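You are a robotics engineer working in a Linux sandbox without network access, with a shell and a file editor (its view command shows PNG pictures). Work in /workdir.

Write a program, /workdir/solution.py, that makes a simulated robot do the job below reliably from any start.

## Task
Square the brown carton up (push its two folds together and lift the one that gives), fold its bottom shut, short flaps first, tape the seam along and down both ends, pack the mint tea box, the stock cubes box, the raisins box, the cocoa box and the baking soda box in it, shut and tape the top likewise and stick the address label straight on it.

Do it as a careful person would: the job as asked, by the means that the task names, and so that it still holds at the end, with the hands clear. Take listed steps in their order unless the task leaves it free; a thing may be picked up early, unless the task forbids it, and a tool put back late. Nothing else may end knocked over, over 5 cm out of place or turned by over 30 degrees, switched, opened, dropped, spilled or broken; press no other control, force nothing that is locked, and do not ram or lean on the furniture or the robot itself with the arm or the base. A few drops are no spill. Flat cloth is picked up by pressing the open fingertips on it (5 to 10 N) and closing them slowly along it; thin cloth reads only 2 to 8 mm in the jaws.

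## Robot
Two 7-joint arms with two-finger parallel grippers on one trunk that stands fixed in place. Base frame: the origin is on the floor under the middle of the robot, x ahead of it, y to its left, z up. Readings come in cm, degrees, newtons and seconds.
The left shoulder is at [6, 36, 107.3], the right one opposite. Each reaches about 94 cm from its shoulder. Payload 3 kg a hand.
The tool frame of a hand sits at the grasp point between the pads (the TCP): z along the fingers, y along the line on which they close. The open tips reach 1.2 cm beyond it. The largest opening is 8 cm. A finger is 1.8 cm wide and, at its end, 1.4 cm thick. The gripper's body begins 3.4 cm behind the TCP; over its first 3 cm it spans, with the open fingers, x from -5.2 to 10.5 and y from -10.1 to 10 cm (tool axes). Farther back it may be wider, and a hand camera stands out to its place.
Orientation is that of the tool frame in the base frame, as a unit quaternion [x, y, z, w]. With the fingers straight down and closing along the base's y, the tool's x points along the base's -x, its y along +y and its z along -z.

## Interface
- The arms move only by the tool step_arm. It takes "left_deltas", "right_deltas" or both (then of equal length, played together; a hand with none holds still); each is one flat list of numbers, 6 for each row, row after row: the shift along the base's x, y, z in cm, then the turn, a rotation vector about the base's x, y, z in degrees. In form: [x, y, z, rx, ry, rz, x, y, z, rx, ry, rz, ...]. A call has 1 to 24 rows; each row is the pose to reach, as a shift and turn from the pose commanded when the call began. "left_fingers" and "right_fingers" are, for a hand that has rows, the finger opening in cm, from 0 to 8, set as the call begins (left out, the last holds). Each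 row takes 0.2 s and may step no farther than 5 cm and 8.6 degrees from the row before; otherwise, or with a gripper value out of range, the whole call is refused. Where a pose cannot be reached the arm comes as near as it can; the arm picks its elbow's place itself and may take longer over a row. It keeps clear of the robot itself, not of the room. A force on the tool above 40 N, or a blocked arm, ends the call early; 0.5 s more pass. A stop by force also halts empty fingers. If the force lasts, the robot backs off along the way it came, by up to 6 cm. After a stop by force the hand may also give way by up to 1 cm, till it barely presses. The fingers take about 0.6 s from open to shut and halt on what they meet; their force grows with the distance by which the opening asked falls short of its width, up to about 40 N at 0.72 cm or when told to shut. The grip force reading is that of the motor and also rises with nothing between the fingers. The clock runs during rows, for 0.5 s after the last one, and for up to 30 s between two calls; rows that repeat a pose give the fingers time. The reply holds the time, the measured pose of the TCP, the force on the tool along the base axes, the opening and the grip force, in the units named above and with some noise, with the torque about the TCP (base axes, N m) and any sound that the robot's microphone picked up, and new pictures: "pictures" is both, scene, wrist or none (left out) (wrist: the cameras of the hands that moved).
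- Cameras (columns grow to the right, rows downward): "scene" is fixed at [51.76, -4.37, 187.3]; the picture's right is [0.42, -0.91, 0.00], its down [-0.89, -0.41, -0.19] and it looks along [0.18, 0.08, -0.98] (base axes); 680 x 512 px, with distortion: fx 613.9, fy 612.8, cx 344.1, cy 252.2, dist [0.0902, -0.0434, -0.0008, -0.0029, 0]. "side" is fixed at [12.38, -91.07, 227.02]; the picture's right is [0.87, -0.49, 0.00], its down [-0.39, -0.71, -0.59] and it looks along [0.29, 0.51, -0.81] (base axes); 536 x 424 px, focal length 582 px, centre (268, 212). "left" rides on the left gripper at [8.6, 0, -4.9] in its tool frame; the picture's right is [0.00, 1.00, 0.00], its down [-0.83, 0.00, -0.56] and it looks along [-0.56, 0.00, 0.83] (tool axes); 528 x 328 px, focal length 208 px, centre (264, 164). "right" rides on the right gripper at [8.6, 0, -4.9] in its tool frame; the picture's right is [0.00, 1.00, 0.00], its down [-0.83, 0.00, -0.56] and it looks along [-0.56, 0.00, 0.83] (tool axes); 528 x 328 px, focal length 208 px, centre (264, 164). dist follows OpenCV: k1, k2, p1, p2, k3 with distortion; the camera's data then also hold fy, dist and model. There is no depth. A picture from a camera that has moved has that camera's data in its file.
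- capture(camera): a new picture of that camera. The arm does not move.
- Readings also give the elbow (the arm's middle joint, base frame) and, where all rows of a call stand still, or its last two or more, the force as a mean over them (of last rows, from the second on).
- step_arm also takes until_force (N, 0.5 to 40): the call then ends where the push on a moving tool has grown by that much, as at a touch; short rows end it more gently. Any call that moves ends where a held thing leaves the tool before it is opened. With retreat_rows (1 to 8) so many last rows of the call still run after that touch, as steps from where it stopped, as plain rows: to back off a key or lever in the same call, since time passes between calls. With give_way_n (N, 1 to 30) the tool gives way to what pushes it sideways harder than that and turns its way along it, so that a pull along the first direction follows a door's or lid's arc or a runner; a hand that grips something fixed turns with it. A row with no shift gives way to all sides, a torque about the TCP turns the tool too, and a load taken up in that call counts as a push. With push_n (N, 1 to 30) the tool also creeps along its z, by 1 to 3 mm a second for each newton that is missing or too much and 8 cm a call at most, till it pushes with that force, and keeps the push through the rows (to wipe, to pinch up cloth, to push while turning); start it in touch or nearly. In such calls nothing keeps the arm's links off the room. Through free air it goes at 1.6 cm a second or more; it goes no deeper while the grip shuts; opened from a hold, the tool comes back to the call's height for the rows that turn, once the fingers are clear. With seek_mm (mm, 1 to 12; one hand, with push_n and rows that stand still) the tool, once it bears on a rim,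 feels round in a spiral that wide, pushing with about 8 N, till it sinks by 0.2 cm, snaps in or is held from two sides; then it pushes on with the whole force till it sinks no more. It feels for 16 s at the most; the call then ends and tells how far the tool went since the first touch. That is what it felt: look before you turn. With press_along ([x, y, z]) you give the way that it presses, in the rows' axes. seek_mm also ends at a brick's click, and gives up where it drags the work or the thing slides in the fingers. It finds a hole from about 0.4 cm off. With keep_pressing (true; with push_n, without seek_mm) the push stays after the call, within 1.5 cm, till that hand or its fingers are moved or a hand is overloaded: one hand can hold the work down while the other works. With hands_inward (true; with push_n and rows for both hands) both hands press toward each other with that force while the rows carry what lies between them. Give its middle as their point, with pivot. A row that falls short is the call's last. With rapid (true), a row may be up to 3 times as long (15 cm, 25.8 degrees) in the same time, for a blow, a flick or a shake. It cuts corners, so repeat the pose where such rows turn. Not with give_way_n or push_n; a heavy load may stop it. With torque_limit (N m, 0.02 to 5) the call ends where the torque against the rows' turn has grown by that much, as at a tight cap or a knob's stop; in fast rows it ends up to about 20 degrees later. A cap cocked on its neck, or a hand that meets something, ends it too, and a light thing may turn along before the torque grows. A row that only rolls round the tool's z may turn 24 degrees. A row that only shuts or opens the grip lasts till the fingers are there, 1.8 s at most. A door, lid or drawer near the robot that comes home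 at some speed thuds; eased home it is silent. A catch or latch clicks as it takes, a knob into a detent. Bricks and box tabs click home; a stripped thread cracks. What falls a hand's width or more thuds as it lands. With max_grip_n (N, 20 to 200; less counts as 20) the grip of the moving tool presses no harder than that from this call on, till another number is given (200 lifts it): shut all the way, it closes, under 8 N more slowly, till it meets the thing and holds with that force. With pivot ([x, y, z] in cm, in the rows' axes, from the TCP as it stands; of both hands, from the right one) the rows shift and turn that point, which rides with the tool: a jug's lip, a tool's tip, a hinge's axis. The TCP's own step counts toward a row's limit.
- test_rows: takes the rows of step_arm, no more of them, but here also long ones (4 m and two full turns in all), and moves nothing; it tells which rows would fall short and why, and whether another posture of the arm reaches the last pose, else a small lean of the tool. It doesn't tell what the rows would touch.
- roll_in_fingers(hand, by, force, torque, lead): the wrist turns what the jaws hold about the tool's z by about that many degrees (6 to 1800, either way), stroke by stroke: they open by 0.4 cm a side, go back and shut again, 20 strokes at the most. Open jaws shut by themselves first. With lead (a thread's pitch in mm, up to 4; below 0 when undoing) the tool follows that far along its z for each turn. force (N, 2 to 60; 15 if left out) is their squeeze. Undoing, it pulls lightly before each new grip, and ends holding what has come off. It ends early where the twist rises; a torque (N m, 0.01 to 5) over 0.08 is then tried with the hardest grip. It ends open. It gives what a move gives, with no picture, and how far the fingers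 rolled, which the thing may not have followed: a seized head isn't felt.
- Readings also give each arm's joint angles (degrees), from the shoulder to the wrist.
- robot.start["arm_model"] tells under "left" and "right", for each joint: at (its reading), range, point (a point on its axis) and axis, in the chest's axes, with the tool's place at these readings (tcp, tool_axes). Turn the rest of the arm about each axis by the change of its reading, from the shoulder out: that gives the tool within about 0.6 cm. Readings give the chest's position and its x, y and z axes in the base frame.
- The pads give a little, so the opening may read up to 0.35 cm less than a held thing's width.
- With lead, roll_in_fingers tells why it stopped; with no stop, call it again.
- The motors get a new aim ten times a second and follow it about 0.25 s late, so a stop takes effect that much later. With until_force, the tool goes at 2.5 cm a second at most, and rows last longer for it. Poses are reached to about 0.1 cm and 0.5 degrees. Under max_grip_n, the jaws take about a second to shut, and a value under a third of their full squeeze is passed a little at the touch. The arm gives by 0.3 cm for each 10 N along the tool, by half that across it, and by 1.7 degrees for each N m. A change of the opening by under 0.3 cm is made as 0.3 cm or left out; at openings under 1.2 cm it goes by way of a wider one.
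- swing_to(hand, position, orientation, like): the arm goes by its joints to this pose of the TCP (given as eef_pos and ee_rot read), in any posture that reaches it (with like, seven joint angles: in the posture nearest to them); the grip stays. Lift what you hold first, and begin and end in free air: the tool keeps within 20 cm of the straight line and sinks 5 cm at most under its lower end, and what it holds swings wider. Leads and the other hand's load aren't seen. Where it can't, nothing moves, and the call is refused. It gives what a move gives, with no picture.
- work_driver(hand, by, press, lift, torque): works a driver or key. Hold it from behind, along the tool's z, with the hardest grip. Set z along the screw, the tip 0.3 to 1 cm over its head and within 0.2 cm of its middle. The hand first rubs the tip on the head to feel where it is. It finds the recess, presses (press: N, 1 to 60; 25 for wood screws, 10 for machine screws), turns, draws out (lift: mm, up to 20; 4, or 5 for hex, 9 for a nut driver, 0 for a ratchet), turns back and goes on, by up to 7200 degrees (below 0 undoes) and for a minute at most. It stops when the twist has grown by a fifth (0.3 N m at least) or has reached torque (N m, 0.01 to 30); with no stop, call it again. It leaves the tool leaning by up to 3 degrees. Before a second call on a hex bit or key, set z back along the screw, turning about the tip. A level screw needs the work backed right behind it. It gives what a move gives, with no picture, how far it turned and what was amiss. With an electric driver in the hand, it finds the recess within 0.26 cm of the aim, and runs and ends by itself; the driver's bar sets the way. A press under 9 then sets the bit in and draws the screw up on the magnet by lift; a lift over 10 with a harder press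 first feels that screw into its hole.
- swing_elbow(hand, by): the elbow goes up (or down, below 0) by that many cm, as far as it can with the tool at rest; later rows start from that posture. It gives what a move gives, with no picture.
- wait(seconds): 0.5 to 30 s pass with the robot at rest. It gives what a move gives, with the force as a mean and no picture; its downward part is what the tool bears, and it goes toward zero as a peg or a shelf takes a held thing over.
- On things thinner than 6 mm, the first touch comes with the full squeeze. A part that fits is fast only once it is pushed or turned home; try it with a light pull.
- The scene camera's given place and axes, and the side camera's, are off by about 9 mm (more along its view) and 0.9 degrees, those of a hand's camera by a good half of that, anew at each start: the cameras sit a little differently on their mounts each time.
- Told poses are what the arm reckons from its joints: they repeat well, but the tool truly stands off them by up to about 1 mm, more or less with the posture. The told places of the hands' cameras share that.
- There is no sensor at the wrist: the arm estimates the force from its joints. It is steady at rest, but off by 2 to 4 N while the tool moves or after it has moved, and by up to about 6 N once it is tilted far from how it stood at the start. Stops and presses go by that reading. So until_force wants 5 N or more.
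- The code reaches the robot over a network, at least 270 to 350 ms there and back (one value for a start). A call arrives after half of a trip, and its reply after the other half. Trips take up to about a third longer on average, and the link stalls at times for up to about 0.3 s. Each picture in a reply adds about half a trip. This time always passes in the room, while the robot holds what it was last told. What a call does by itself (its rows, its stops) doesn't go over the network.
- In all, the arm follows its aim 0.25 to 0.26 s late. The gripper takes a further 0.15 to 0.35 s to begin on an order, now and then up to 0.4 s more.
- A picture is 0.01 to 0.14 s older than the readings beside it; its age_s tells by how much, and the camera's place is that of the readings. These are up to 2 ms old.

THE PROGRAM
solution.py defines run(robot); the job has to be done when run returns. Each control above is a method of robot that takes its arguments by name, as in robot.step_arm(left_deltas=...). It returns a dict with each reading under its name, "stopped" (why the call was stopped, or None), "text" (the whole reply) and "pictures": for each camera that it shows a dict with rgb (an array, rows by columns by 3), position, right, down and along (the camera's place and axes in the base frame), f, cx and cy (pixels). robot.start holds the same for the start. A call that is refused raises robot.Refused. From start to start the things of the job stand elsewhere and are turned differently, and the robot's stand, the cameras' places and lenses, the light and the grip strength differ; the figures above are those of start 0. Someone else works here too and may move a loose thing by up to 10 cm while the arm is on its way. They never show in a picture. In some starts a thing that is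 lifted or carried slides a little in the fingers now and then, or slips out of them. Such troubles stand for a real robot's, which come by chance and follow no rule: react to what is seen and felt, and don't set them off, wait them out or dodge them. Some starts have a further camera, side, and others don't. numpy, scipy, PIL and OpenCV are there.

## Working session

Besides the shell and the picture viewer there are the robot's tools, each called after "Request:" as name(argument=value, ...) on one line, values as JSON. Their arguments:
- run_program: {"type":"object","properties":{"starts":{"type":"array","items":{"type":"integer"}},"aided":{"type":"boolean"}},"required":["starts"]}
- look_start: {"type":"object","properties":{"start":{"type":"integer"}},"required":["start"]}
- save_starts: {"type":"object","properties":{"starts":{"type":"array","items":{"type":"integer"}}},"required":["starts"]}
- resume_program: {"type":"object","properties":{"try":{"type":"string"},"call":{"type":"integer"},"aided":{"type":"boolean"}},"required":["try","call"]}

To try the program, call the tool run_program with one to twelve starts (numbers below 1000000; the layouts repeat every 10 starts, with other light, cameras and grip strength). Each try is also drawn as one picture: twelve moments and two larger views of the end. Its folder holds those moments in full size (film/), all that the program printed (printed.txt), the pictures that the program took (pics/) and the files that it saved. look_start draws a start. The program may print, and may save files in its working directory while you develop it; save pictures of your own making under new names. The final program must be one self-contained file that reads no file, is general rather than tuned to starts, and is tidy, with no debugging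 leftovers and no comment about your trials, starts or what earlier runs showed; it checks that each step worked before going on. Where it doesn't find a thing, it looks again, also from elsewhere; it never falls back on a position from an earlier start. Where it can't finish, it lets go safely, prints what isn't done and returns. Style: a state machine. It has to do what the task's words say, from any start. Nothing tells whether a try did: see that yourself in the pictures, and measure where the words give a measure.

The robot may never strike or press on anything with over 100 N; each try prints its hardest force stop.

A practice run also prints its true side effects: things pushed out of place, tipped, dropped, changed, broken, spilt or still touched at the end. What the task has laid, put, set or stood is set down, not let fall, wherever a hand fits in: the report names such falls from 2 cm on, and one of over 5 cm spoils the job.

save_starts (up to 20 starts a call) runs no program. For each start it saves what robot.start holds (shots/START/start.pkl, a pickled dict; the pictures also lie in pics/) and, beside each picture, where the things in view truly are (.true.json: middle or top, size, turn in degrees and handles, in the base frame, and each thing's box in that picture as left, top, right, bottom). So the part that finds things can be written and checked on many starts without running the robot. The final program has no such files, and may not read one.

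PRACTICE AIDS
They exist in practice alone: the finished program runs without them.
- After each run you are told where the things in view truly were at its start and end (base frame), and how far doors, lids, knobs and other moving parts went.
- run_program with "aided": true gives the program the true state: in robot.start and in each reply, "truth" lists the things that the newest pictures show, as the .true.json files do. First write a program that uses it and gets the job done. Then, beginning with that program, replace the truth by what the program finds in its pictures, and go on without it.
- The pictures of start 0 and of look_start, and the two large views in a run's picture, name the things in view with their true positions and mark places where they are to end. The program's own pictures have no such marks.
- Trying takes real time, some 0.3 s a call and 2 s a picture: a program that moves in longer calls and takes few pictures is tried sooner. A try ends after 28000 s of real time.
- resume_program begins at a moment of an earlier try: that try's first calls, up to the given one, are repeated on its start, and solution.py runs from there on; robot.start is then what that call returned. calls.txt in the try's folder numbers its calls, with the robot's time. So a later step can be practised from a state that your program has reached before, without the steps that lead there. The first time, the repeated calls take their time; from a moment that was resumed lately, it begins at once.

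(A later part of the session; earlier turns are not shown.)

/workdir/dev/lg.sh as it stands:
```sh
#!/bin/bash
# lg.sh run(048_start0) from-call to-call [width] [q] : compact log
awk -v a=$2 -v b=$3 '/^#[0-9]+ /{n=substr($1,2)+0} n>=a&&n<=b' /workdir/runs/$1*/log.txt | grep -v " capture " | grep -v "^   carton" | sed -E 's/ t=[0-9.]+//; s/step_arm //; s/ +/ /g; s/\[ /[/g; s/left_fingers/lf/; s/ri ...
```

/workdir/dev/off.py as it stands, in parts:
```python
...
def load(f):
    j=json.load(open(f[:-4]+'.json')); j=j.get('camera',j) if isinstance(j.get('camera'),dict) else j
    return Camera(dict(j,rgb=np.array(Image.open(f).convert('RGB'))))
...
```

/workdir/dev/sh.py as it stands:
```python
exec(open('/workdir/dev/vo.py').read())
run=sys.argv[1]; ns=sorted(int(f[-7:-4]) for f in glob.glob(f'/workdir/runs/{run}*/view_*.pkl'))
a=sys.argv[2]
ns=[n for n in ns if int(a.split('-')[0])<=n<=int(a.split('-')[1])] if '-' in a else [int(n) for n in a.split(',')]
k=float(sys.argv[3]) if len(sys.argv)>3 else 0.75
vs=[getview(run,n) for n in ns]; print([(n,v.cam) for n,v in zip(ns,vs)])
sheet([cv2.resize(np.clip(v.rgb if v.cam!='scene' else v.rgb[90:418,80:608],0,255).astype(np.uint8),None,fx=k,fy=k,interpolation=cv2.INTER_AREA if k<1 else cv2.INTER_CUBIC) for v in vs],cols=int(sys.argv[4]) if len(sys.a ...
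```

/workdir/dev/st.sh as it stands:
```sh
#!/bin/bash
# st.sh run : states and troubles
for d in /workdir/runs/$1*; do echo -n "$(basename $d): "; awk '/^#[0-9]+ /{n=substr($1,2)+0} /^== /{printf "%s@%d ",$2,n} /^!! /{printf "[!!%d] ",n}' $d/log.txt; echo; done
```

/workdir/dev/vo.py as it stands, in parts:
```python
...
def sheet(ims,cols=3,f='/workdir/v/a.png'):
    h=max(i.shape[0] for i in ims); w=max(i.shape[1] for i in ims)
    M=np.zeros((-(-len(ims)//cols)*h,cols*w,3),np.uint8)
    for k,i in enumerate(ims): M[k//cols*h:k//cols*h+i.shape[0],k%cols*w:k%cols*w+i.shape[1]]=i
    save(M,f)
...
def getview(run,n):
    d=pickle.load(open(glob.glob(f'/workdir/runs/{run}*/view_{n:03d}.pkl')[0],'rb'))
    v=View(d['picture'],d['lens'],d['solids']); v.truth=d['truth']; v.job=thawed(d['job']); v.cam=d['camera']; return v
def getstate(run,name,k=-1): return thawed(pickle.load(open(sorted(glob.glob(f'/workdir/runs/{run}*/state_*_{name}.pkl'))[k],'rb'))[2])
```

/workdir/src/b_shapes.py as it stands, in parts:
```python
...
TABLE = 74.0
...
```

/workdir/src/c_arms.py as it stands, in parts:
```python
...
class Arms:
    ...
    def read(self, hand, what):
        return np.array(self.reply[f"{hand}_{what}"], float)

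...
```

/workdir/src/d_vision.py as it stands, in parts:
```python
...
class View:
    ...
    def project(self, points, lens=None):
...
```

View /workdir/v/a.png

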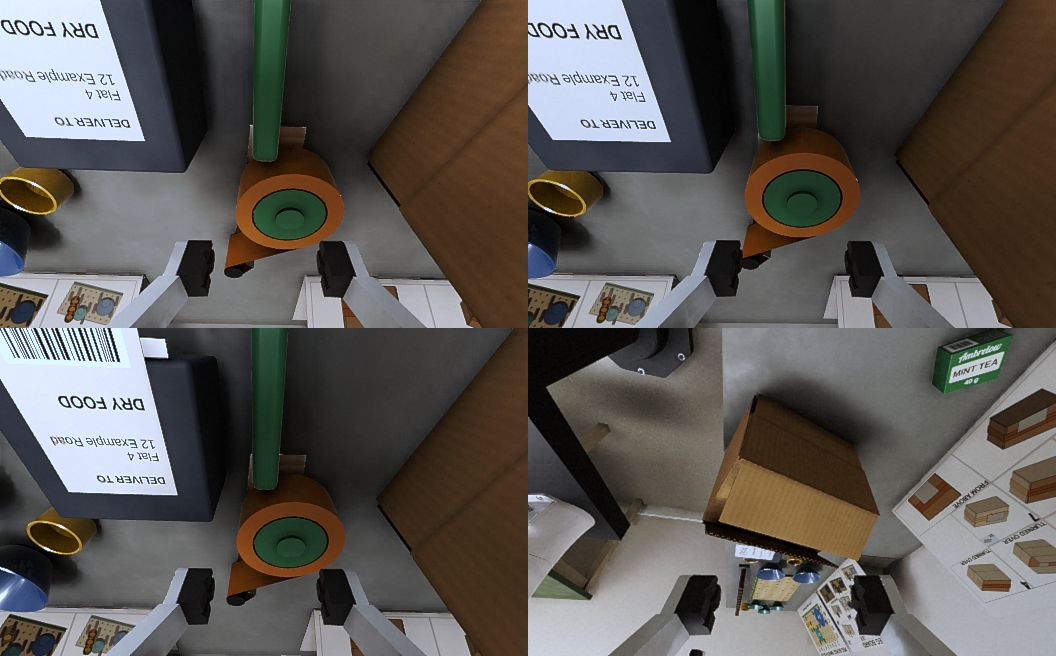

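```bash
cd /workdir/dev; cat vo.py; python3 - <<'E'
import pickle,glob
for n in (122,134,136,145):
    d=pickle.load(open(glob.glob(f'/workdir/runs/048_start4/view_{n:03d}.pkl')[0],'rb'))
    for k,t in d['truth'].items():
        if 'gun' in k or 'label' in k: print(n,k,{a:b for a,b in t.items() if a not in('name','box')})
    print(d['lens'].round(2))
E
grep -v "^$" /workdir/runs/048_start4/printed.txt | head; ./lg.sh 048_start0 296 330 220 m
```

```text
import pickle,glob,json,sys,time
from PIL import Image
for f in sorted(glob.glob('/workdir/src/[a-e]_*.py')): exec(compile(open(f).read(),f,'exec'))
np.set_printoptions(precision=2, suppress=True, linewidth=200)
def save(im,f='/workdir/v/a.png'): Image.fromarray(np.clip(np.asarray(im),0,255).astype(np.uint8)).save(f)
def tool(r,h): return pose(r[h+'_eef_pos'],Rotation.from_quat(r[h+'_ee_rot']).as_matrix())
def solids(r): return [apply(tool(r,h),s) for h in ('left','right') for s in hand_solids(r[h+'_opening'])]
def views_of(run,lens,pat='*'):
    out=[]
    for f in sorted(glob.glob(f'/workdir/runs/{run}/snap_{pat}.pkl')):
        s=pickle.load(open(f,'rb')); cam=list(s['pictures'])[0]
        if cam=='side': continue
        v=View(s['pictures'][cam],lens[cam],solids(s['reading'])); v.cam=cam; v.truth={t['name']:t for t in s.get('truth',[])}; out.append(v)
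    return out
def draw(v,shape,k=1.5,reach=4,crop=False):
    im=cv2.resize(np.clip(v.rgb*(0.6+0.4*v.open_pixels()[...,None]),0,255).astype(np.uint8),None,fx=k,fy=k,interpolation=cv2.INTER_CUBIC)
    pts,edge,clear=v.edges(shape,reach)
    at=v.project(along_edges(np.vstack([c for c,_ in shape]),pts))
    for a,e,c in zip(at,edge,clear):
        d=np.linalg.norm(a-e)
        cv2.circle(im,tuple(int(x*16) for x in a*k-0.5),20,(0,255,0) if c and d<1.5 else (255,0,0),-1,cv2.LINE_AA,4)
        if c and d>0.7: cv2.line(im,tuple(int(x*16) for x in a*k-0.5),tuple(int(x*16) for x in (a+(e-a)*4)*k-0.5),(0,255,255),1,cv2.LINE_AA,4)
    if crop and len(at):
        lo=np.maximum(at.min(0)*k-25,0).astype(int); hi=(at.max(0)*k+25).astype(int); im=im[lo[1]:hi[1],lo[0]:hi[0]]
    return im
def sheet(ims,cols=3,f='/workdir/v/a.png'):
    h=max(i.shape[0] for i in ims); w=max(i.shape[1] for i in ims)
    M=np.zeros((-(-len(ims)//cols)*h,cols*w,3),np.uint8)
    for k,i in enumerate(ims): M[k//cols*h:k//cols*h+i.shape[0],k%cols*w:k%cols*w+i.shape[1]]=i
    save(M,f)
def newlens(): return {c:np.zeros(7) for c in ('scene','left','right')}
def thawed(o):
    if isinstance(o, tuple) and len(o) == 3 and isinstance(o[0], str) and o[0] == "obj":
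        t = object.__new__(globals()[o[1]]); t.__dict__.update({k: thawed(v) for k, v in o[2].items()}); return t
    if isinstance(o, list): return [thawed(v) for v in o]
    if isinstance(o, dict): return {k: thawed(v) for k, v in o.items()}
    return o
def getview(run,n):
    d=pickle.load(open(glob.glob(f'/workdir/runs/{run}*/view_{n:03d}.pkl')[0],'rb'))
    v=View(d['picture'],d['lens'],d['solids']); v.truth=d['truth']; v.job=thawed(d['job']); v.cam=d['camera']; return v
def getstate(run,name,k=-1): return thawed(pickle.load(open(sorted(glob.glob(f'/workdir/runs/{run}*/state_*_{name}.pkl'))[k],'rb'))[2])
122 address label {'centre': [61.5, -33.0, 81.5], 'size': [7.6, 11.4, 0.0], 'yaw': -90.0, 'tilt': 0, 'foot_top_z': [81.4, 81.6]}
122 label feeder {'centre': [64.1, -33.0, 77.7], 'size': [12.0, 11.8, 7.5], 'yaw': -90.0, 'tilt': 0, 'foot_top_z': [74.0, 81.5]}
122 green tape gun {'centre': [72.9, -19.5, 76.9], 'size': [30.7, 12.5, 5.8], 'yaw': 0.0, 'tilt': 0, 'foot_top_z': [74.0, 79.8], 'handles': [[63.5, -21.2, 76.9]]}
[-0.11 -0.33 -0.01 -0.08  0.23 -0.42  0.  ]
134 address label {'centre': [61.5, -33.0, 81.5], 'size': [7.6, 11.4, 0.0], 'yaw': -90.0, 'tilt': 0, 'foot_top_z': [81.4, 81.6]}
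134 label feeder {'centre': [64.1, -33.0, 77.7], 'size': [12.0, 11.8, 7.5], 'yaw': -90.0, 'tilt': 0, 'foot_top_z': [74.0, 81.5]}
134 green tape gun {'centre': [70.9, -21.2, 76.9], 'size': [30.7, 12.5, 5.8], 'yaw': 1.0, 'tilt': 0, 'foot_top_z': [74.0, 79.8], 'handles': [[61.5, -23.0, 76.9]]}
[-0.11 -0.33 -0.01 -0.08  0.23 -0.42  0.  ]
136 address label {'centre': [61.5, -33.0, 81.5], 'size': [7.6, 11.4, 0.0], 'yaw': -90.0, 'tilt': 0, 'foot_top_z': [81.4, 81.6]}
136 label feeder {'centre': [64.1, -33.0, 77.7], 'size': [12.0, 11.8, 7.5], 'yaw': -90.0, 'tilt': 0, 'foot_top_z': [74.0, 81.5]}
136 green tape gun {'centre': [70.9, -21.2, 76.9], 'size': [30.7, 12.5, 5.8], 'yaw': 1.0, 'tilt': 0, 'foot_top_z': [74.0, 79.8], 'handles': [[61.5, -23.0, 76.9]]}
[-0.11 -0.33 -0.01 -0.08  0.23 -0.42  0.  ]
145 address label {'centre': [61.5, -33.0, 81.5], 'size': [7.6, 11.4, 0.0], 'yaw': -90.0, 'tilt': 0, 'foot_top_z': [81.4, 81.6]}
145 label feeder {'centre': [64.1, -33.0, 77.7], 'size': [12.0, 11.8, 7.5], 'yaw': -90.0, 'tilt': 0, 'foot_top_z': [74.0, 81.5]}
145 green tape gun {'centre': [70.9, -21.2, 76.9], 'size': [30.7, 12.5, 5.8], 'yaw': 1.0, 'tilt': 0, 'foot_top_z': [74.0, 79.8], 'handles': [[61.5, -23.0, 76.9]]}
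[-0.11 -0.33 -0.01 -0.08  0.23 -0.42  0.  ]
take_gun: a move ended early: stopped in row 4 (right hand): the held thing left the tool; the commanded pose is now the measured one
take_gun: a move ended early: stopped in row 3 (right hand): the force on the tool changed by as much as was asked; the commanded pose now lies on the row's line, as far along as the tool got
take_gun: a move ended early: stopped in row 3 (right hand): the force on the tool changed by as much as was asked; the commanded pose now lies on the row's line, as far along as the tool got
take_gun: a move ended early: stopped in row 4 (right hand): the force on the tool changed by as much as was asked; the commanded pose now lies on the row's line, as far along as the tool got
Giving up: too many tries
Not done: tape its bottom; pack the boxes; fold its top shut; tape its top; stick the label on
#296 |r p=[76.7 -24.2 84.8] F=[-0.1 -1.2 -3.6] M=[-0.22, 0.05, -0.17] o=2.18 
== tape
#297 |r p=[83.9 -9.6 114.2] F=[0.9 -4.1 -4.1] M=[-0.19, 0.12, 0.21] o=2.18 
#298 |r p=[85.9 -5.7 113.8] F=[1.3 -3.5 -2.4] M=[-0.69, -0.1, 0.31] o=2.18 
 fit carton 1 views [66.8 -0.8 -14.3 87.5 85.4 83.6 84.5 90.0 ] -> [66.9 -0.8 -14.3 87.6 85.4 83.6 84.5 90.0 ] 0.93
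#300 lf=4.0 |l p=[58.8 1.2 100.4] F=[0.6 0.0 0.5] M=[-0.07, 0.13, -0.17] o=4.0 
#301 |l p=[58.7 1.1 93.3] F=[-1.4 1.2 8.7] M=[0.0, 0.19, -0.05] o=3.99 
#302 |r p=[84.9 -5.4 104.9] F=[2.5 -3.8 -2.5] M=[-0.53, 0.02, 0.38] o=2.18 
#303 |r p=[82.7 -4.9 105.0 ] F=[2.3 -3.7 -2.9] M=[-0.4, 0.05, 0.37] o=2.18 
#304 |r p=[81.5 -4.7 105.1] F=[8.0 -3.7 -2.6] M=[-0.49, -1.1, 0.21] o=2.18 heard: rip
#305 |r p=[81.3 -4.6 110.0 ] F=[5.2 -4.3 -0.3] M=[-0.5, -0.56, 0.52] o=2.18 heard: rip, rip
#306 |r p=[71.8 -2.1 111.0 ] F=[1.7 -2.7 -1.1] M=[-0.34, -0.04, 0.67] o=2.18 heard: snap, rip
#307 |l p=[73.9 2.8 95.5] F=[2.0 1.3 -2.0 ] M=[-0.27, 0.19, -0.11] o=4.0 
#308 swing_elbow hand=left by=25 |l p=[73.9 2.8 95.4] F=[2.6 0.8 -2.0 ] M=[-0.26, 0.19, -0.16] o=4.0 left hand OOR: row 1
#309 |l p=[73.9 2.7 93.3] F=[-1.7 2.7 13.2] M=[-0.12, 0.29, -0.04] o=4.03 
#310 |r p=[59.3 1.1 110.8] F=[2.3 -3.6 -1.9] M=[-0.53, -0.04, 0.5] o=2.18 heard: rip, snap
#311 |r p=[37.2 6.7 97.3] F=[0.5 -2.6 -2.7] M=[-0.43, 0.21, 0.42] o=2.18 
#312 |r p=[38.7 6.4 97.3] F=[-3.4 -2.2 -2.6] M=[-0.55, 0.59, 0.2] o=2.18 heard: rip
#313 |r p=[38.7 6.3 93.4] F=[-2.1 -2.2 -2.8] M=[-0.34, 0.25, 0.26] o=2.18 heard: rip, rip
#314 |r p=[47.6 4.1 103.7] F=[-1.4 -2.2 -3.2] M=[-0.24, 0.46, 0.22] o=2.18 heard: snap
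#315 |r p=[37.8 6.6 103.6] F=[1.6 -3.0 -4.0 ] M=[-0.38, 0.15, 0.28] o=2.18 
#316 |l p=[78.4 20.2 101.5] F=[2.0 1.1 0.5] M=[-0.15, 0.18, -0.2] o=4.0 
== return_gun
#317 |r p=[76.8 -24.3 93.9] F=[-1.1 -1.1 -2.8] M=[-0.17, -0.02, -0.16] o=2.18 
#318 |r p=[76.7 -24.3 79.9] F=[0.2 -1.4 -4.8] M=[-0.23, 0.0, -0.23] o=2.18 
#319 until_force=7 |r p=[76.7 -24.3 76.9] F=[-0.5 -0.7 -3.1] M=[-0.29, -0.24, -0.12] o=2.18 stopped in row 18 TOUCH
#320 rf=5.0 |r p=[76.7 -24.3 76.9] F=[-0.2 -0.6 -0.3] M=[-0.27, -0.36, -0.07] o=4.98 
#321 |r p=[76.7 -24.3 81.9] F=[0.6 -1.0 0.2] M=[-0.14, -0.22, -0.26] o=4.98 
== check_tape
#322 |l p=[62.2 15.8 108.1] F=[0.7 -1.3 -1.8] M=[0.09, 0.16, -0.12] o=4.0 |r p=[54.8 -13.2 107.9] F=[-0.3 -1.3 -0.3] M=[-0.23, -0.26, -0.18] o=4.98 
 fit carton 3 views [66.8 -0.8 -14.3 87.5 90.0 90.0 90.0 90.0 ] -> [67.1 -1.1 -12.7 87.8 85.5 90.0 84.9 90.0 ] 0.83
#326 |l p=[62.1 32.1 108.0 ] F=[1.1 -1.2 -1.1] M=[-0.01, 0.05, -0.05] o=4.0 |r p=[54.8 -32.0 108.0 ] F=[0.2 -1.2 -0.4] M=[-0.18, -0.12, -0.08] o=4.98 
#327 rf=8.0 |r p=[79.2 -3.8 99.9] F=[0.5 -1.7 1.0 ] M=[-0.06, -0.15, -0.11] o=7.99 
#328 lf=8.0 |l p=[55.5 3.4 100.4] F=[0.7 1.4 -0.2] M=[-0.25, 0.21, -0.13] o=7.99 left hand OOR: row 9 (row 9: the arm would meet the other arm; short by 1.9 cm and 4.0 degrees)
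#329 lf=8.0 |l p=[55.5 3.4 100.6] F=[1.0 0.6 -1.3] M=[-0.07, 0.17, -0.22] o=7.99 
#330 swing_to hand=left |l p=[55.0 9.7 100.6] F=[1.9 -0.9 -0.8] M=[0.06, 0.19, -0.02] o=7.99 
```

```bash
cd /workdir/dev; ./st.sh 048_start0; grep -n "left the tool\|slid\|slip" /workdir/runs/0[34]*/log.txt | cut -c1-330; tail -5 /workdir/runs/048_start0/printed.txt | cut -c1-200
```

```text
048_start0: survey@0 make_room@14 slide_flat@14 make_room@24 slide_flat@24 make_room@34 slide_flat@34 make_room@44 slide_flat@44 make_room@54 slide_flat@54 make_room@64 slide_flat@64 make_room@74 slide_flat@74 make_room@84 slide_flat@84 make_room@94 slide_flat@94 make_room@104 slide_flat@104 make_room@114 slide_flat@114 make_room@124 slide_flat@124 make_room@134 slide_flat@134 make_room@144 slide_flat@144 make_room@154 slide_flat@154 make_room@164 slide_flat@164 make_room@174 slide_flat@174 make_room@184 slide_flat@184 square_up@184 stand_up@200 fold_short_flaps@218 fold_long_flaps@234 take_gun@244 tape@250 return_gun@270 check_tape@275 [!!285] take_gun@290 tape@296 return_gun@316 check_tape@321 [!!331] take_gun@336 tape@342 [!!344] take_gun@350 [!!358] take_gun@363 [!!371] take_gun@376 [!!384] take_gun@389 [!!397] 
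/workdir/runs/039_start1/log.txt:75:== slide_flat
/workdir/runs/039_start1/log.txt:91:== slide_flat
/workdir/runs/048_start0/log.txt:40:== slide_flat
/workdir/runs/048_start0/log.txt:56:== slide_flat
/workdir/runs/048_start0/log.txt:72:== slide_flat
/workdir/runs/048_start0/log.txt:88:== slide_flat
/workdir/runs/048_start0/log.txt:104:== slide_flat
/workdir/runs/048_start0/log.txt:120:== slide_flat
/workdir/runs/048_start0/log.txt:136:== slide_flat
/workdir/runs/048_start0/log.txt:152:== slide_flat
/workdir/runs/048_start0/log.txt:168:== slide_flat
/workdir/runs/048_start0/log.txt:184:== slide_flat
/workdir/runs/048_start0/log.txt:200:== slide_flat
/workdir/runs/048_start0/log.txt:216:== slide_flat
/workdir/runs/048_start0/log.txt:232:== slide_flat
/workdir/runs/048_start0/log.txt:248:== slide_flat
/workdir/runs/048_start0/log.txt:264:== slide_flat
/workdir/runs/048_start0/log.txt:280:== slide_flat
/workdir/runs/048_start0/log.txt:296:== slide_flat
/workdir/runs/048_start0/log.txt:312:== slide_flat
/workdir/runs/048_start0/log.txt:519:#344 step_arm  t=671.0 |r n=6 p=[ 86.2  -5.3 113.9] F=[ 0.6 -4.5  1.7] M=[-0.47, -0.07, 0.33] o=0.0 q=[-17, 63, 59, 60, 49, 47, 76] heard: thud ; stopped in row 6 (right hand): the held thing left the tool; the commanded pose is now the measured one
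/workdir/runs/048_start0/log.txt:520:!! a move ended early: stopped in row 6 (right hand): the held thing left the tool; the commanded pose is now the measured one
/workdir/runs/048_start2/log.txt:54:== slide_flat
/workdir/runs/048_start2/log.txt:70:== slide_flat
/workdir/runs/048_start2/log.txt:86:== slide_flat
/workdir/runs/048_start2/log.txt:102:== slide_flat
/workdir/runs/048_start2/log.txt:118:== slide_flat
/workdir/runs/048_start2/log.txt:134:== slide_flat
/workdir/runs/048_start2/log.txt:150:== slide_flat
/workdir/runs/048_start3/log.txt:54:== slide_flat
/workdir/runs/048_start3/log.txt:76:== slide_flat
/workdir/runs/048_start4/log.txt:53:== slide_flat
/workdir/runs/048_start4/log.txt:69:== slide_flat
/workdir/runs/048_start4/log.txt:85:== slide_flat
/workdir/runs/048_start4/log.txt:101:== slide_flat
/workdir/runs/048_start4/log.txt:117:== slide_flat
/workdir/runs/048_start4/log.txt:196:#126 step_arm  t=266.4 |r n=4 p=[ 69.3 -21.2  86.3] F=[-0.6  0.   0.8] M=[0.06, -0.12, -0.06] o=0.0 q=[9, 33, 5, 104, -4, 43, 15] stopped in row 4 (right hand): the held thing left the tool; the commanded pose is now the measured one
/workdir/runs/048_start4/log.txt:197:!! a move ended early: stopped in row 4 (right hand): the held thing left the tool; the commanded pose is now the measured one
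/workdir/runs/048_start8/log.txt:61:== slide_flat
/workdir/runs/048_start8/log.txt:77:== slide_flat
take_gun: the tape gun is not to be seen
take_gun: the tape gun is not to be seen
take_gun: the tape gun is not to be seen
Giving up: too many tries
Not done: tape its bottom; pack the boxes; fold its top shut; tape its top; stick the label on
```

```bash
cd /workdir/dev; ./lg.sh 048_start0 336 345 250 m; ./lg.sh 048_start0 245 252 250 m; ls /workdir/runs/048_start0/film; python3 - <<'E'
import json,glob
for s in range(10):
    f=glob.glob(f'/workdir/shots/{s}/pics/*scene.true.json')
    d=json.load(open(f[0])); d=d if isinstance(d,list) else d.get('things',d)
    print(s,[(t['name'][:11],t.get('handles',[t.get('centre')])[0][:2],t.get('yaw')) for t in d if any(k in t['name'] for k in('gun','feeder','address'))])
E
```

```text
 fit carton 3 views [67.1 -1.1 -12.7 87.8 90.0 90.0 90.0 90.0 ] -> [67.1 -1.0 -12.6 87.5 99.6 83.8 84.0 90.0 ] 0.82
== take_gun
#337 rf=5.0 |r p=[76.7 -24.3 88.9] F=[-0.1 -1.1 -0.4] M=[0.0, -0.07, -0.16] o=4.98 
 fit tape gun 1 views [71.1 -24.1 -1.6] -> [71.2 -24.3 -0.5] 0.82
#339 |r p=[76.8 -24.3 80.5] F=[0.2 -1.3 -0.3] M=[-0.12, -0.08, -0.14] o=4.98 
#340 until_force=10 |r p=[76.9 -24.4 77.0 ] F=[-0.5 -2.0 0.6] M=[-0.13, -0.28, -0.19] o=4.98 
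#341 rf=0.0 |r p=[76.8 -24.4 76.8] F=[-0.1 -2.3 0.4] M=[-0.2, -0.23, -0.25] o=2.18 
#342 |r p=[76.9 -24.4 84.9] F=[0.5 -0.4 -5.2] M=[-0.28, 0.02, -0.19] o=2.18 
== tape
#343 |r p=[84.3 -9.3 114.3] F=[1.4 -2.3 -3.5] M=[-0.32, 0.21, 0.27] o=2.18 
#344 |r p=[86.2 -5.3 113.9] F=[0.6 -4.5 1.7] M=[-0.47, -0.07, 0.33] o=0.0 heard: thud ; stopped in row 6 (right hand): the held thing left the tool; 
!! a move ended early: stopped in row 6 (right hand): the held thing left the tool; 
#345 rf=5.0 |r p=[86.2 -5.4 113.9] F=[0.7 -4.5 1.7] M=[-0.45, -0.06, 0.32] o=5.03 
#245 rf=5.0 |r p=[76.6 -24.0 88.9] F=[-0.4 -1.0 0.9] M=[-0.09, -0.27, -0.1] o=5.0 
 fit tape gun 1 views [71.0 -23.7 -2.7] -> [71.1 -23.9 -2.7] 0.79
#247 |r p=[76.7 -24.2 80.5] F=[0.2 -1.3 -0.1] M=[-0.16, -0.23, 0.05] o=5.0 
#248 until_force=10 |r p=[76.7 -24.2 76.9] F=[-0.9 -0.6 1.1] M=[-0.32, -0.37, -0.14] o=5.0 
#249 rf=0.0 |r p=[76.7 -24.2 76.9] F=[-1.4 -0.1 1.0 ] M=[-0.39, -0.48, -0.03] o=2.18 
#250 |r p=[76.6 -24.2 84.8] F=[0.1 -2.2 -5.2] M=[-0.15, 0.18, -0.2] o=2.18 
== tape
#251 |r p=[83.4 -10.7 117.6] F=[0.7 -3.1 -2.5] M=[-0.42, 0.08, 0.17] o=2.18 
#252 |r p=[85.6 -6.2 113.8] F=[-0.2 -4.0 -2.3] M=[-0.62, 0.05, 0.31] o=2.18 
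00_0s.png
01_60s.png
02_118s.png
03_178s.png
04_253s.png
05_321s.png
06_399s.png
07_511s.png
08_651s.png
09_710s.png
10_744s.png
11_779s.png
0 [('address lab', [62.3, -39.7], -101.0), ('label feede', [64.9, -40.1], -101.0), ('green tape ', [70.8, -23.6], -4.0)]
1 [('address lab', [74.1, -33.5], -95.0), ('green tape ', [61.0, -17.7], -7.0), ('label feede', [76.7, -33.7], -95.0)]
2 [('address lab', [65.4, -49.0], -90.0), ('green tape ', [68.7, -34.7], -2.0), ('label feede', [68.0, -49.0], -90.0)]
3 [('address lab', [61.5, -28.0], -90.0), ('label feede', [64.1, -28.0], -90.0), ('green tape ', [63.5, -16.2], 0.0)]
4 [('address lab', [61.5, -33.0], -90.0)]
5 [('address lab', [61.5, -38.0], -90.0), ('green tape ', [63.5, -26.2], 0.0)]
6 [('address lab', [63.2, -39.3], -84.0), ('green tape ', [59.7, -25.4], -1.0), ('label feede', [65.8, -39.1], -84.0)]
7 [('address lab', [66.5, -39.2], -99.0)]
8 [('address lab', [66.9, -38.9], -106.0), ('green tape ', [67.9, -22.9], -2.0), ('label feede', [69.4, -39.7], -106.0)]
9 [('address lab', [61.5, -43.0], -90.0), ('green tape ', [63.5, -31.2], 0.0), ('label feede', [64.1, -43.0], -90.0)]
```

```bash
cd /workdir/dev; python3 sh.py 048_start0 346-362 0.6 3; python3 - <<'E'
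import pickle,glob
for f in sorted(glob.glob('/workdir/runs/048_start0/view_3[4-9]*.pkl')):
    d=pickle.load(open(f,'rb'))
    t=d['truth'].get('green tape gun'); print(f[-7:-4],d['camera'],t['centre'],t['yaw'],t['tilt'],end='; ')
E
```

```text
[(348, 'left'), (349, 'right'), (350, 'scene'), (352, 'right'), (354, 'scene'), (356, 'right'), (358, 'right'), (361, 'left'), (362, 'right')]
348 left [86.9, -10.7, 112.0] -51.0 72; 349 right [86.9, -10.7, 112.0] -51.0 72; 350 scene [86.9, -10.7, 112.0] -51.0 72; 352 right [86.9, -10.7, 112.0] -51.0 72; 354 scene [86.9, -10.7, 112.0] -51.0 72; 356 right [86.9, -10.7, 112.0] -51.0 72; 358 right [86.9, -10.7, 112.0] -51.0 72; 361 left [86.9, -10.7, 112.0] -51.0 72; 362 right [86.9, -10.7, 112.0] -51.0 72; 363 scene [86.9, -10.7, 112.0] -51.0 72; 365 right [86.9, -10.7, 112.0] -51.0 72; 367 scene [86.9, -10.7, 112.0] -51.0 72; 369 right [86.9, -10.7, 112.0] -51.0 72; 371 right [86.9, -10.7, 112.0] -51.0 72; 374 left [86.9, -10.7, 112.0] -51.0 72; 375 right [86.9, -10.7, 112.0] -51.0 72; 376 scene [86.9, -10.7, 112.0] -51.0 72; 378 right [86.9, -10.7, 112.0] -51.0 72; 380 scene [86.9, -10.7, 112.0] -51.0 72; 382 right [86.9, -10.7, 112.0] -51.0 72; 384 right [86.9, -10.7, 112.0] -51.0 72; 387 left [86.9, -10.7, 112.0] -51.0 72; 388 right [86.9, -10.7, 112.0] -51.0 72; 389 scene [86.9, -10.7, 112.0] -51.0 72; 391 right [86.9, -10.7, 112.0] -51.0 72; 393 scene [86.9, -10.7, 112.0] -51.0 72; 395 right [86.9, -10.7, 112.0] -51.0 72; 397 right [86.9, -10.7, 112.0] -51.0 72; 
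```

View /workdir/v/a.png

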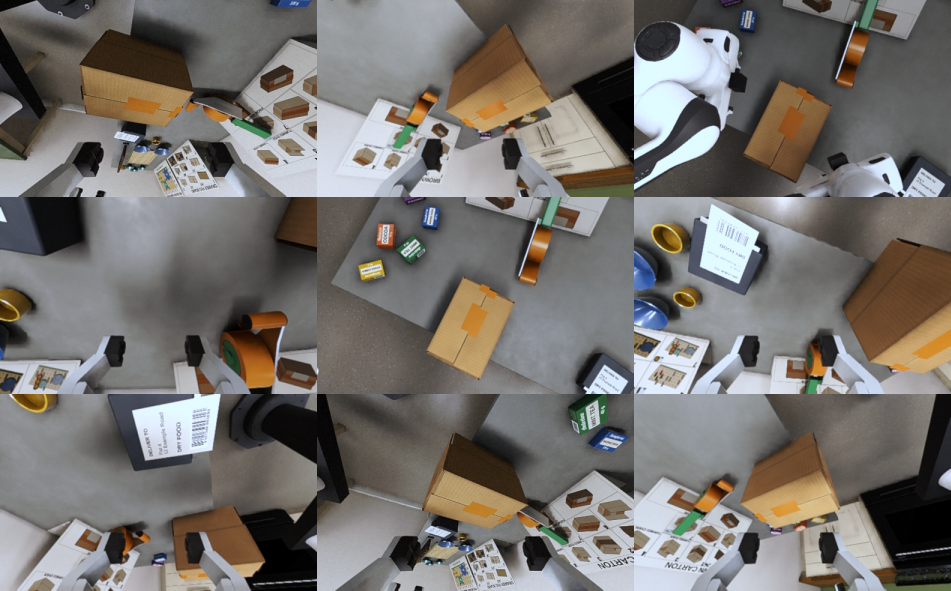

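```bash
cd /workdir/dev; ./st.sh 048_start8 | tr ' ' '\n' | grep -E "^tape" | tr '\n' ' '; for r in "048_start8" "048_start2" "048_start0"; do echo $r; awk '/^== tape/{f=1;c++} /^== return_gun/{f=0} f&&c<=2' /workdir/runs/$r/log.txt | grep -E "^#[0-9]+ step_arm" | grep "|r" | sed -E 's/step_arm//; s/ t=[0-9.]+//; s/ M=\[[^]]*\]//; s/ o=[0-9.]+//; s/ +/ /g; s/stops so far.*//; s/\|r n=[0-9]+//' | awk 'NR<=24' | grep -E "rip|snap|#" | cut -c1-130 | sed -n '4,11p;17,24p'; done
```

```text
tape@108 tape@263 048_start8
#115  p=[ 81. -5.1 105. ] F=[ 2.2 -2.5 -3.1] q=[-19, 53, 46, 81, 78, 47, 52] 
#116  p=[ 79.7 -4.9 105. ] F=[ 7. -3.1 -3.6] q=[-20, 51, 47, 85, 80, 46, 49] heard: rip
#117  p=[ 79.6 -4.9 109.9] F=[ 6.7 -4.7 -1.2] q=[-21, 46, 48, 85, 80, 46, 54] heard: rip, rip
#118  p=[ 70.2 -2. 111.2] F=[ 3.7 -1.4 3.5] q=[-31, 35, 59, 105, 93, 43, 35] heard: rip, rip
#122  p=[ 57.7 1.5 110.8] F=[ 3.6 -2.9 3.5] q=[-44, 19, 74, 126, 113, 47, 33] heard: rip, rip, rip
#123  p=[35.9 7.6 97.3] F=[ 3.1 -3. -2.7] q=[-70, -9, 119, 154, 154, 73, -63] 
#124  p=[37.3 7.2 97.3] F=[-2.3 -1.3 -4.6] q=[-71, -11, 118, 152, 152, 74, -60] heard: rip
#125  p=[37.3 7.3 93.4] F=[-1.7 -1.7 -2.4] q=[-75, -23, 124, 152, 158, 83, -56] heard: rip
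#270  p=[82. -4.2 97.5] F=[ 3.3 -2.2 -3. ] q=[-27, 77, 68, 77, 48, 34, 56] 
#271  p=[80.7 -4. 97.5] F=[ 7.9 -3.2 -3.4] q=[-29, 76, 69, 81, 49, 32, 53] heard: rip
#272  p=[ 80.6 -4. 102.3] F=[ 6.7 -2.5 -3.2] q=[-30, 72, 71, 83, 50, 32, 56] heard: rip
#273  p=[ 71.1 -1.1 103.9] F=[ 3.6 -3.5 5.4] q=[-40, 74, 83, 105, 57, 16, 38] heard: rip, rip, rip
#277  p=[ 58.6 2.4 103.4] F=[ 1.2 -2.4 0.1] q=[-44, 96, 98, 122, 71, -10, 19] heard: rip, rip, rip
#278  p=[36.7 8.4 89.9] F=[ 2.7 -3.1 -3.4] q=[-25, 48, 62, 143, 136, 54, -102] 
#279  p=[38. 8.1 89.9] F=[-5.8 -0.5 -2.9] q=[-25, 48, 62, 142, 134, 53, -100] heard: rip
#280  p=[38. 8.1 86. ] F=[-5. 0.3 -2.5] q=[-21, 53, 55, 140, 131, 56, -102] heard: rip, snap, rip
048_start2
#155  p=[ 80.9 -8.2 105.2] F=[ 0.3 -1.9 -4.1] q=[-20, 49, 42, 84, 83, 49, 50] 
#156  p=[ 79.6 -7.9 105.1] F=[ 5.4 -2.9 -4.2] q=[-21, 47, 44, 88, 85, 48, 46] heard: rip
#157  p=[ 79.6 -7.8 110.1] F=[ 2.1 -2.5 -2.3] q=[-22, 42, 44, 88, 84, 48, 52] heard: rip, rip
#158  p=[ 70.2 -4.8 111.1] F=[ 0.9 -1.8 -4.2] q=[-30, 29, 52, 108, 99, 48, 35] 
#162  p=[ 57.9 -0.8 110.9] F=[ 0.5 -0.1 -3.6] q=[-37, 8, 62, 129, 118, 56, 36] heard: snap
#163  p=[36.3 6.2 97.5] F=[-0.7 -0.2 -3.4] q=[-49, -20, 99, 156, 159, 78, -54] 
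#164  p=[37.6 5.8 97.5] F=[-7.1 1.8 -4.3] q=[-53, -22, 101, 155, 157, 80, -52] heard: rip
#165  p=[37.6 5.8 93.5] F=[-5. 0.8 -3.4] q=[-67, -27, 116, 154, 161, 86, -53] heard: rip
#200  p=[ 81.3 -8. 105. ] F=[-0.3 -0.5 -3.7] q=[-34, 69, 72, 86, 50, 31, 59] 
#201  p=[ 80.1 -7.7 105. ] F=[ 5.1 -2.4 -3.8] q=[-36, 69, 74, 89, 51, 29, 56] heard: rip
#202  p=[ 80. -7.7 109.8] F=[ 4.1 -2.2 -2.8] q=[-37, 65, 76, 90, 50, 28, 61] heard: rip, rip
#203  p=[ 70.6 -4.5 111.1] F=[ 0.4 -1.1 2.5] q=[-47, 67, 88, 109, 59, 15, 43] heard: rip, rip
#207  p=[ 58.4 -0.6 110.8] F=[-0.7 -1.4 -0.1] q=[-48, 91, 105, 126, 70, -14, 28] heard: rip, snap, rip
#208  p=[ 46.4 3.2 109.3] F=[-0.2 -0.2 -3.5] q=[-46, 85, 91, 151, -3, -32, 64] right hand out of reach, approached as far as the a
#209 |l n=13 p=[73.5 32. 98.5] F=[0.3 0.4 1. ] q=[-16, 40, 12, 77, 33, 85, -123]  p=[ 46.5 -32. 113.4] F=[-0.8 -0.1 -5.7] M=[0.13,
#210  p=[ 74.5 -35. 81.4] F=[-0.3 0.7 -5. ] q=[-40, 59, 51, 91, -53, 57, 30] 
048_start0
#257  p=[ 82.5 -5.2 105. ] F=[ 1.7 -4.1 -3.1] q=[-8, 49, 30, 76, 88, 55, 53] 
#258  p=[ 81.2 -5. 105. ] F=[ 7.8 -5.7 -2.2] q=[-9, 47, 30, 80, 90, 54, 49] heard: rip
#259  p=[ 81.1 -4.9 110. ] F=[ 3.9 -3.7 -0.4] q=[-9, 43, 31, 80, 89, 54, 55] heard: rip, rip
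#260  p=[ 71.7 -2.1 111. ] F=[ 1. -2.9 -1.5] q=[-14, 28, 37, 102, 100, 53, 38] 
#264  p=[ 59.3 1.4 110.8] F=[ 1.4 -4. -2.5] q=[-16, 11, 43, 124, 117, 56, 37] heard: snap
#265  p=[37.4 7.7 97.3] F=[ 1.9 -4.2 -3. ] q=[-6, 9, 50, 150, 147, 66, -74] 
#266  p=[38.8 7.3 97.3] F=[-3.7 -2.4 -3.2] q=[-7, 10, 49, 149, 145, 65, -73] heard: rip
#267  p=[38.9 7.4 93.3] F=[-3.5 -1.9 -2.6] q=[-5, 20, 45, 147, 142, 67, -80] heard: rip
#303  p=[ 82.7 -4.9 105. ] F=[ 2.3 -3.7 -2.9] q=[-20, 60, 53, 75, 66, 45, 58] 
#304  p=[ 81.5 -4.7 105.1] F=[ 8. -3.7 -2.6] q=[-22, 58, 54, 79, 68, 43, 54] heard: rip
#305  p=[ 81.3 -4.6 110. ] F=[ 5.2 -4.3 -0.3] q=[-23, 55, 56, 79, 66, 43, 59] heard: rip, rip
#306  p=[ 71.8 -2.1 111. ] F=[ 1.7 -2.7 -1.1] q=[-35, 46, 68, 101, 80, 36, 40] heard: snap, rip
#310  p=[ 59.3 1.1 110.8] F=[ 2.3 -3.6 -1.9] q=[-49, 39, 84, 122, 100, 33, 30] heard: rip, snap
#311  p=[37.2 6.7 97.3] F=[ 0.5 -2.6 -2.7] q=[-30, 17, 71, 150, 141, 61, -78] 
#312  p=[38.7 6.4 97.3] F=[-3.4 -2.2 -2.6] q=[-29, 18, 69, 149, 139, 60, -77] heard: rip
#313  p=[38.7 6.3 93.4] F=[-2.1 -2.2 -2.8] q=[-22, 28, 60, 147, 136, 60, -85] heard: rip, rip
```

```bash
cd /workdir/dev; cat > t10.py <<'E'
exec(open('/workdir/dev/vo.py').read())
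ims=[]
for s in (0,2,3,4,8):
    run=f'048_start{s}'; j=getstate(run,'make_room',0); v=getview(run,2); v.lens=j.lenses['scene']
    print(s,j.edge,j.spot,j.left_limit,j.carton.numbers[:3])
    im=np.clip(v.rgb,0,255).astype(np.uint8).copy()
    for x,c in ((j.edge,(255,0,0)),):
        for p in v.project(np.array([[x,y,TABLE] for y in range(-60,50,4)])): cv2.circle(im,tuple(int(a) for a in p),1,c,-1)
    ims.append(im[60:420,60:620])
sheet(ims[:4],2)
E
python3 t10.py
```

```text
0 56.5 [ 65.5  -1.  -17. ] 38.44278622786161 [ 70.87   1.8  -12.99]
2 56.25 [ 65.25  -1.   -17.  ] 30.627620425500858 [70.43 -9.17 19.67]
3 51.5 [ 64.     6.03 -17.  ] 50.28693506134526 [71.02 13.15  0.19]
4 51.0 [ 64.     0.62 -17.  ] 45.48569847270168 [65.    8.27 -4.34]
8 51.25 [ 64.    -0.83 -17.  ] 39.589627509804245 [71.05  3.08 -0.15]
```

View /workdir/v/a.png

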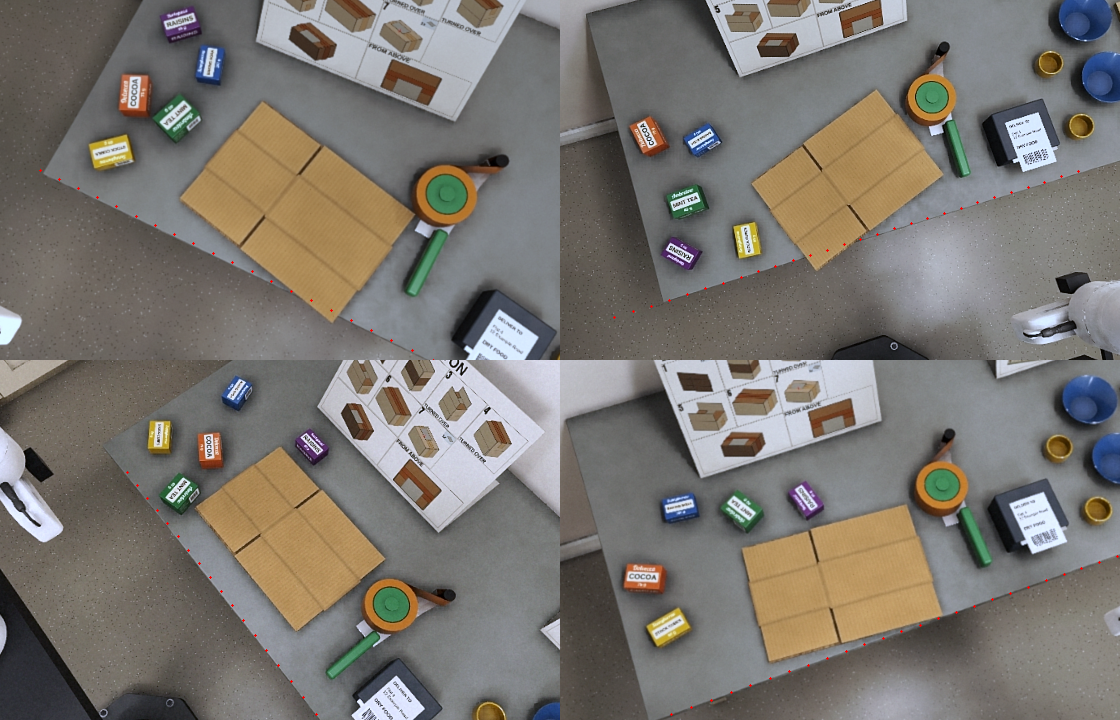

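```bash
cd /workdir/dev; ./st.sh 048_start3; ./lg.sh 048_start3 74 92 330 q
```

```text
048_start3: survey@0 make_room@14 slide_flat@24 make_room@39 slide_flat@39 square_up@39 stand_up@55 fold_short_flaps@73 [!!84] fold_short_flaps@95 [!!106] fold_short_flaps@117 [!!128] fold_short_flaps@139 [!!150] 
#74 rf=8.0 lf=8.0 |l p=[46.6 11.5 102.4] F=[0.3 0.2 -0.5] o=8.0 q=[-6, -19, 39, 147, 15, 34, -85] |r p=[81.4 0.9 106.4] F=[1.4 0.8 -0.9] o=8.0 q=[18, 51, 23, 52, -44, 64, -28] 
 fit carton 1 views [64.7 6.0 -16.9 85.9 1.9 1.0 0.9 1.0 ] -> [64.7 6.0 -16.9 85.9 1.9 1.0 0.9 1.0 ] 0.00
#76 |l p=[60.8 22.8 107.9] F=[-0.8 1.7 -0.7] o=8.0 q=[-16, 0, 27, 120, 15, 56, -75] |r p=[52.1 -5.8 108.0 ] F=[1.5 1.9 -0.5] o=8.0 q=[-2, -7, 34, 128, 9, 45, -17] 
 fit carton 3 views [64.7 6.0 -16.9 85.9 1.9 1.0 0.9 1.0 ] -> [64.7 6.0 -16.9 86.0 3.4 0.8 0.7 1.4] 0.93
#80 rf=8.0 lf=8.0 |l p=[46.5 11.5 102.3] F=[0.2 0.9 0.4] o=8.0 q=[-6, -19, 39, 147, 14, 34, -85] |r p=[81.4 0.7 106.4] F=[-0.9 1.7 -0.9] o=8.0 q=[17, 51, 24, 52, -46, 64, -28] 
#81 |l p=[46.5 11.5 97.3] F=[0.3 1.1 -0.1] o=8.0 q=[-9, -12, 42, 150, 9, 25, -81] |r p=[81.4 0.9 101.5] F=[-0.2 2.2 1.1] o=8.0 q=[17, 52, 23, 58, -47, 58, -24] 
#82 |l p=[51.7 9.9 88.0 ] F=[3.5 -1.0 0.5] o=8.0 q=[-9, 15, 35, 140, -40, 16, -46] |r p=[77.2 2.2 89.8] F=[-3.8 2.9 3.5] o=8.0 q=[15, 62, 27, 54, -34, 64, -31] 
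#83 wait seconds=8 |l p=[51.6 9.9 88.0 ] F=[3.0 0.3 0.4] o=8.0 q=[-10, 15, 35, 140, -40, 16, -46] |r p=[77.2 2.2 89.8] F=[-3.4 3.3 3.0 ] o=8.0 q=[15, 62, 27, 54, -34, 64, -31] 
#84 |l p=[52.3 9.7 99.4] F=[0.3 0.5 -0.8] o=8.0 q=[-19, -3, 49, 138, -2, 29, -75] |r p=[77.1 2.1 103.8] F=[-0.4 3.8 -0.6] o=8.0 q=[15, 47, 28, 62, -41, 64, -26] left hand OOR: row 13 (row 13: the arm would meet the other arm; short by 1.3 cm and 0.0 degrees)
!! a move ended early: out of reach
#85 |l p=[52.3 9.7 99.7] F=[1.0 0.9 -1.0 ] o=8.0 q=[-19, -4, 49, 138, -1, 30, -76] |r p=[77.2 2.1 104.5] F=[-0.7 1.1 -0.8] o=8.0 q=[15, 47, 28, 61, -41, 65, -26] left hand OOR: row 1 (row 1: the arm would meet the other arm; short by 2.2 cm and 0.0 degrees)
#86 |l p=[52.4 9.7 100.3] F=[-0.5 1.2 -1.0 ] o=8.0 q=[-18, -5, 48, 138, 0, 30, -77] |r p=[77.2 2.1 104.8] F=[-1.2 1.7 0.2] o=8.0 q=[15, 47, 28, 61, -41, 66, -26] left hand OOR: row 1 (row 1: the arm would meet the other arm; short by 1.8 cm and 0.0 degrees)
#87 |l p=[52.3 9.7 100.5] F=[0.2 0.2 -2.2] o=8.0 q=[-18, -5, 48, 138, 1, 31, -77] left hand OOR: row 1 (row 1: the arm would meet the other arm; short by 3.8 cm and 0.0 degrees)
#88 |l p=[52.3 9.7 100.5] F=[0.2 0.3 -2.2] o=8.0 q=[-18, -5, 48, 138, 1, 31, -77] left hand OOR: row 1 (row 1: the arm would meet the other arm; short by 4.5 cm and 0.0 degrees)
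#89 swing_to hand=left |l p=[36.0 42.0 108.1] F=[0.0 1.2 0.4] o=8.0 q=[-6, -46, -5, 158, -4, 68, -8] 
#90 |l p=[36.0 34.0 106.] F=[-1.0 1.0 0.] o=8.0 q=[1, -46, 3, 161, 2, 66, 2] 
#91 |r p=[35.9 -34.0 106.0 ] F=[1.5 2.6 1.5] o=8.0 q=[-12, -48, 15, 161, 12, 66, -7] 
#92 |l p=[60.8 22.8 108.0 ] F=[-0.2 1.3 -1.4] o=8.0 q=[19, 0, -8, 119, 15, 56, -75] |r p=[52.1 -5.8 108.0 ] F=[-1.6 1.0 -0.1] o=8.0 q=[2, -7, 30, 128, 9, 44, -16] 
```

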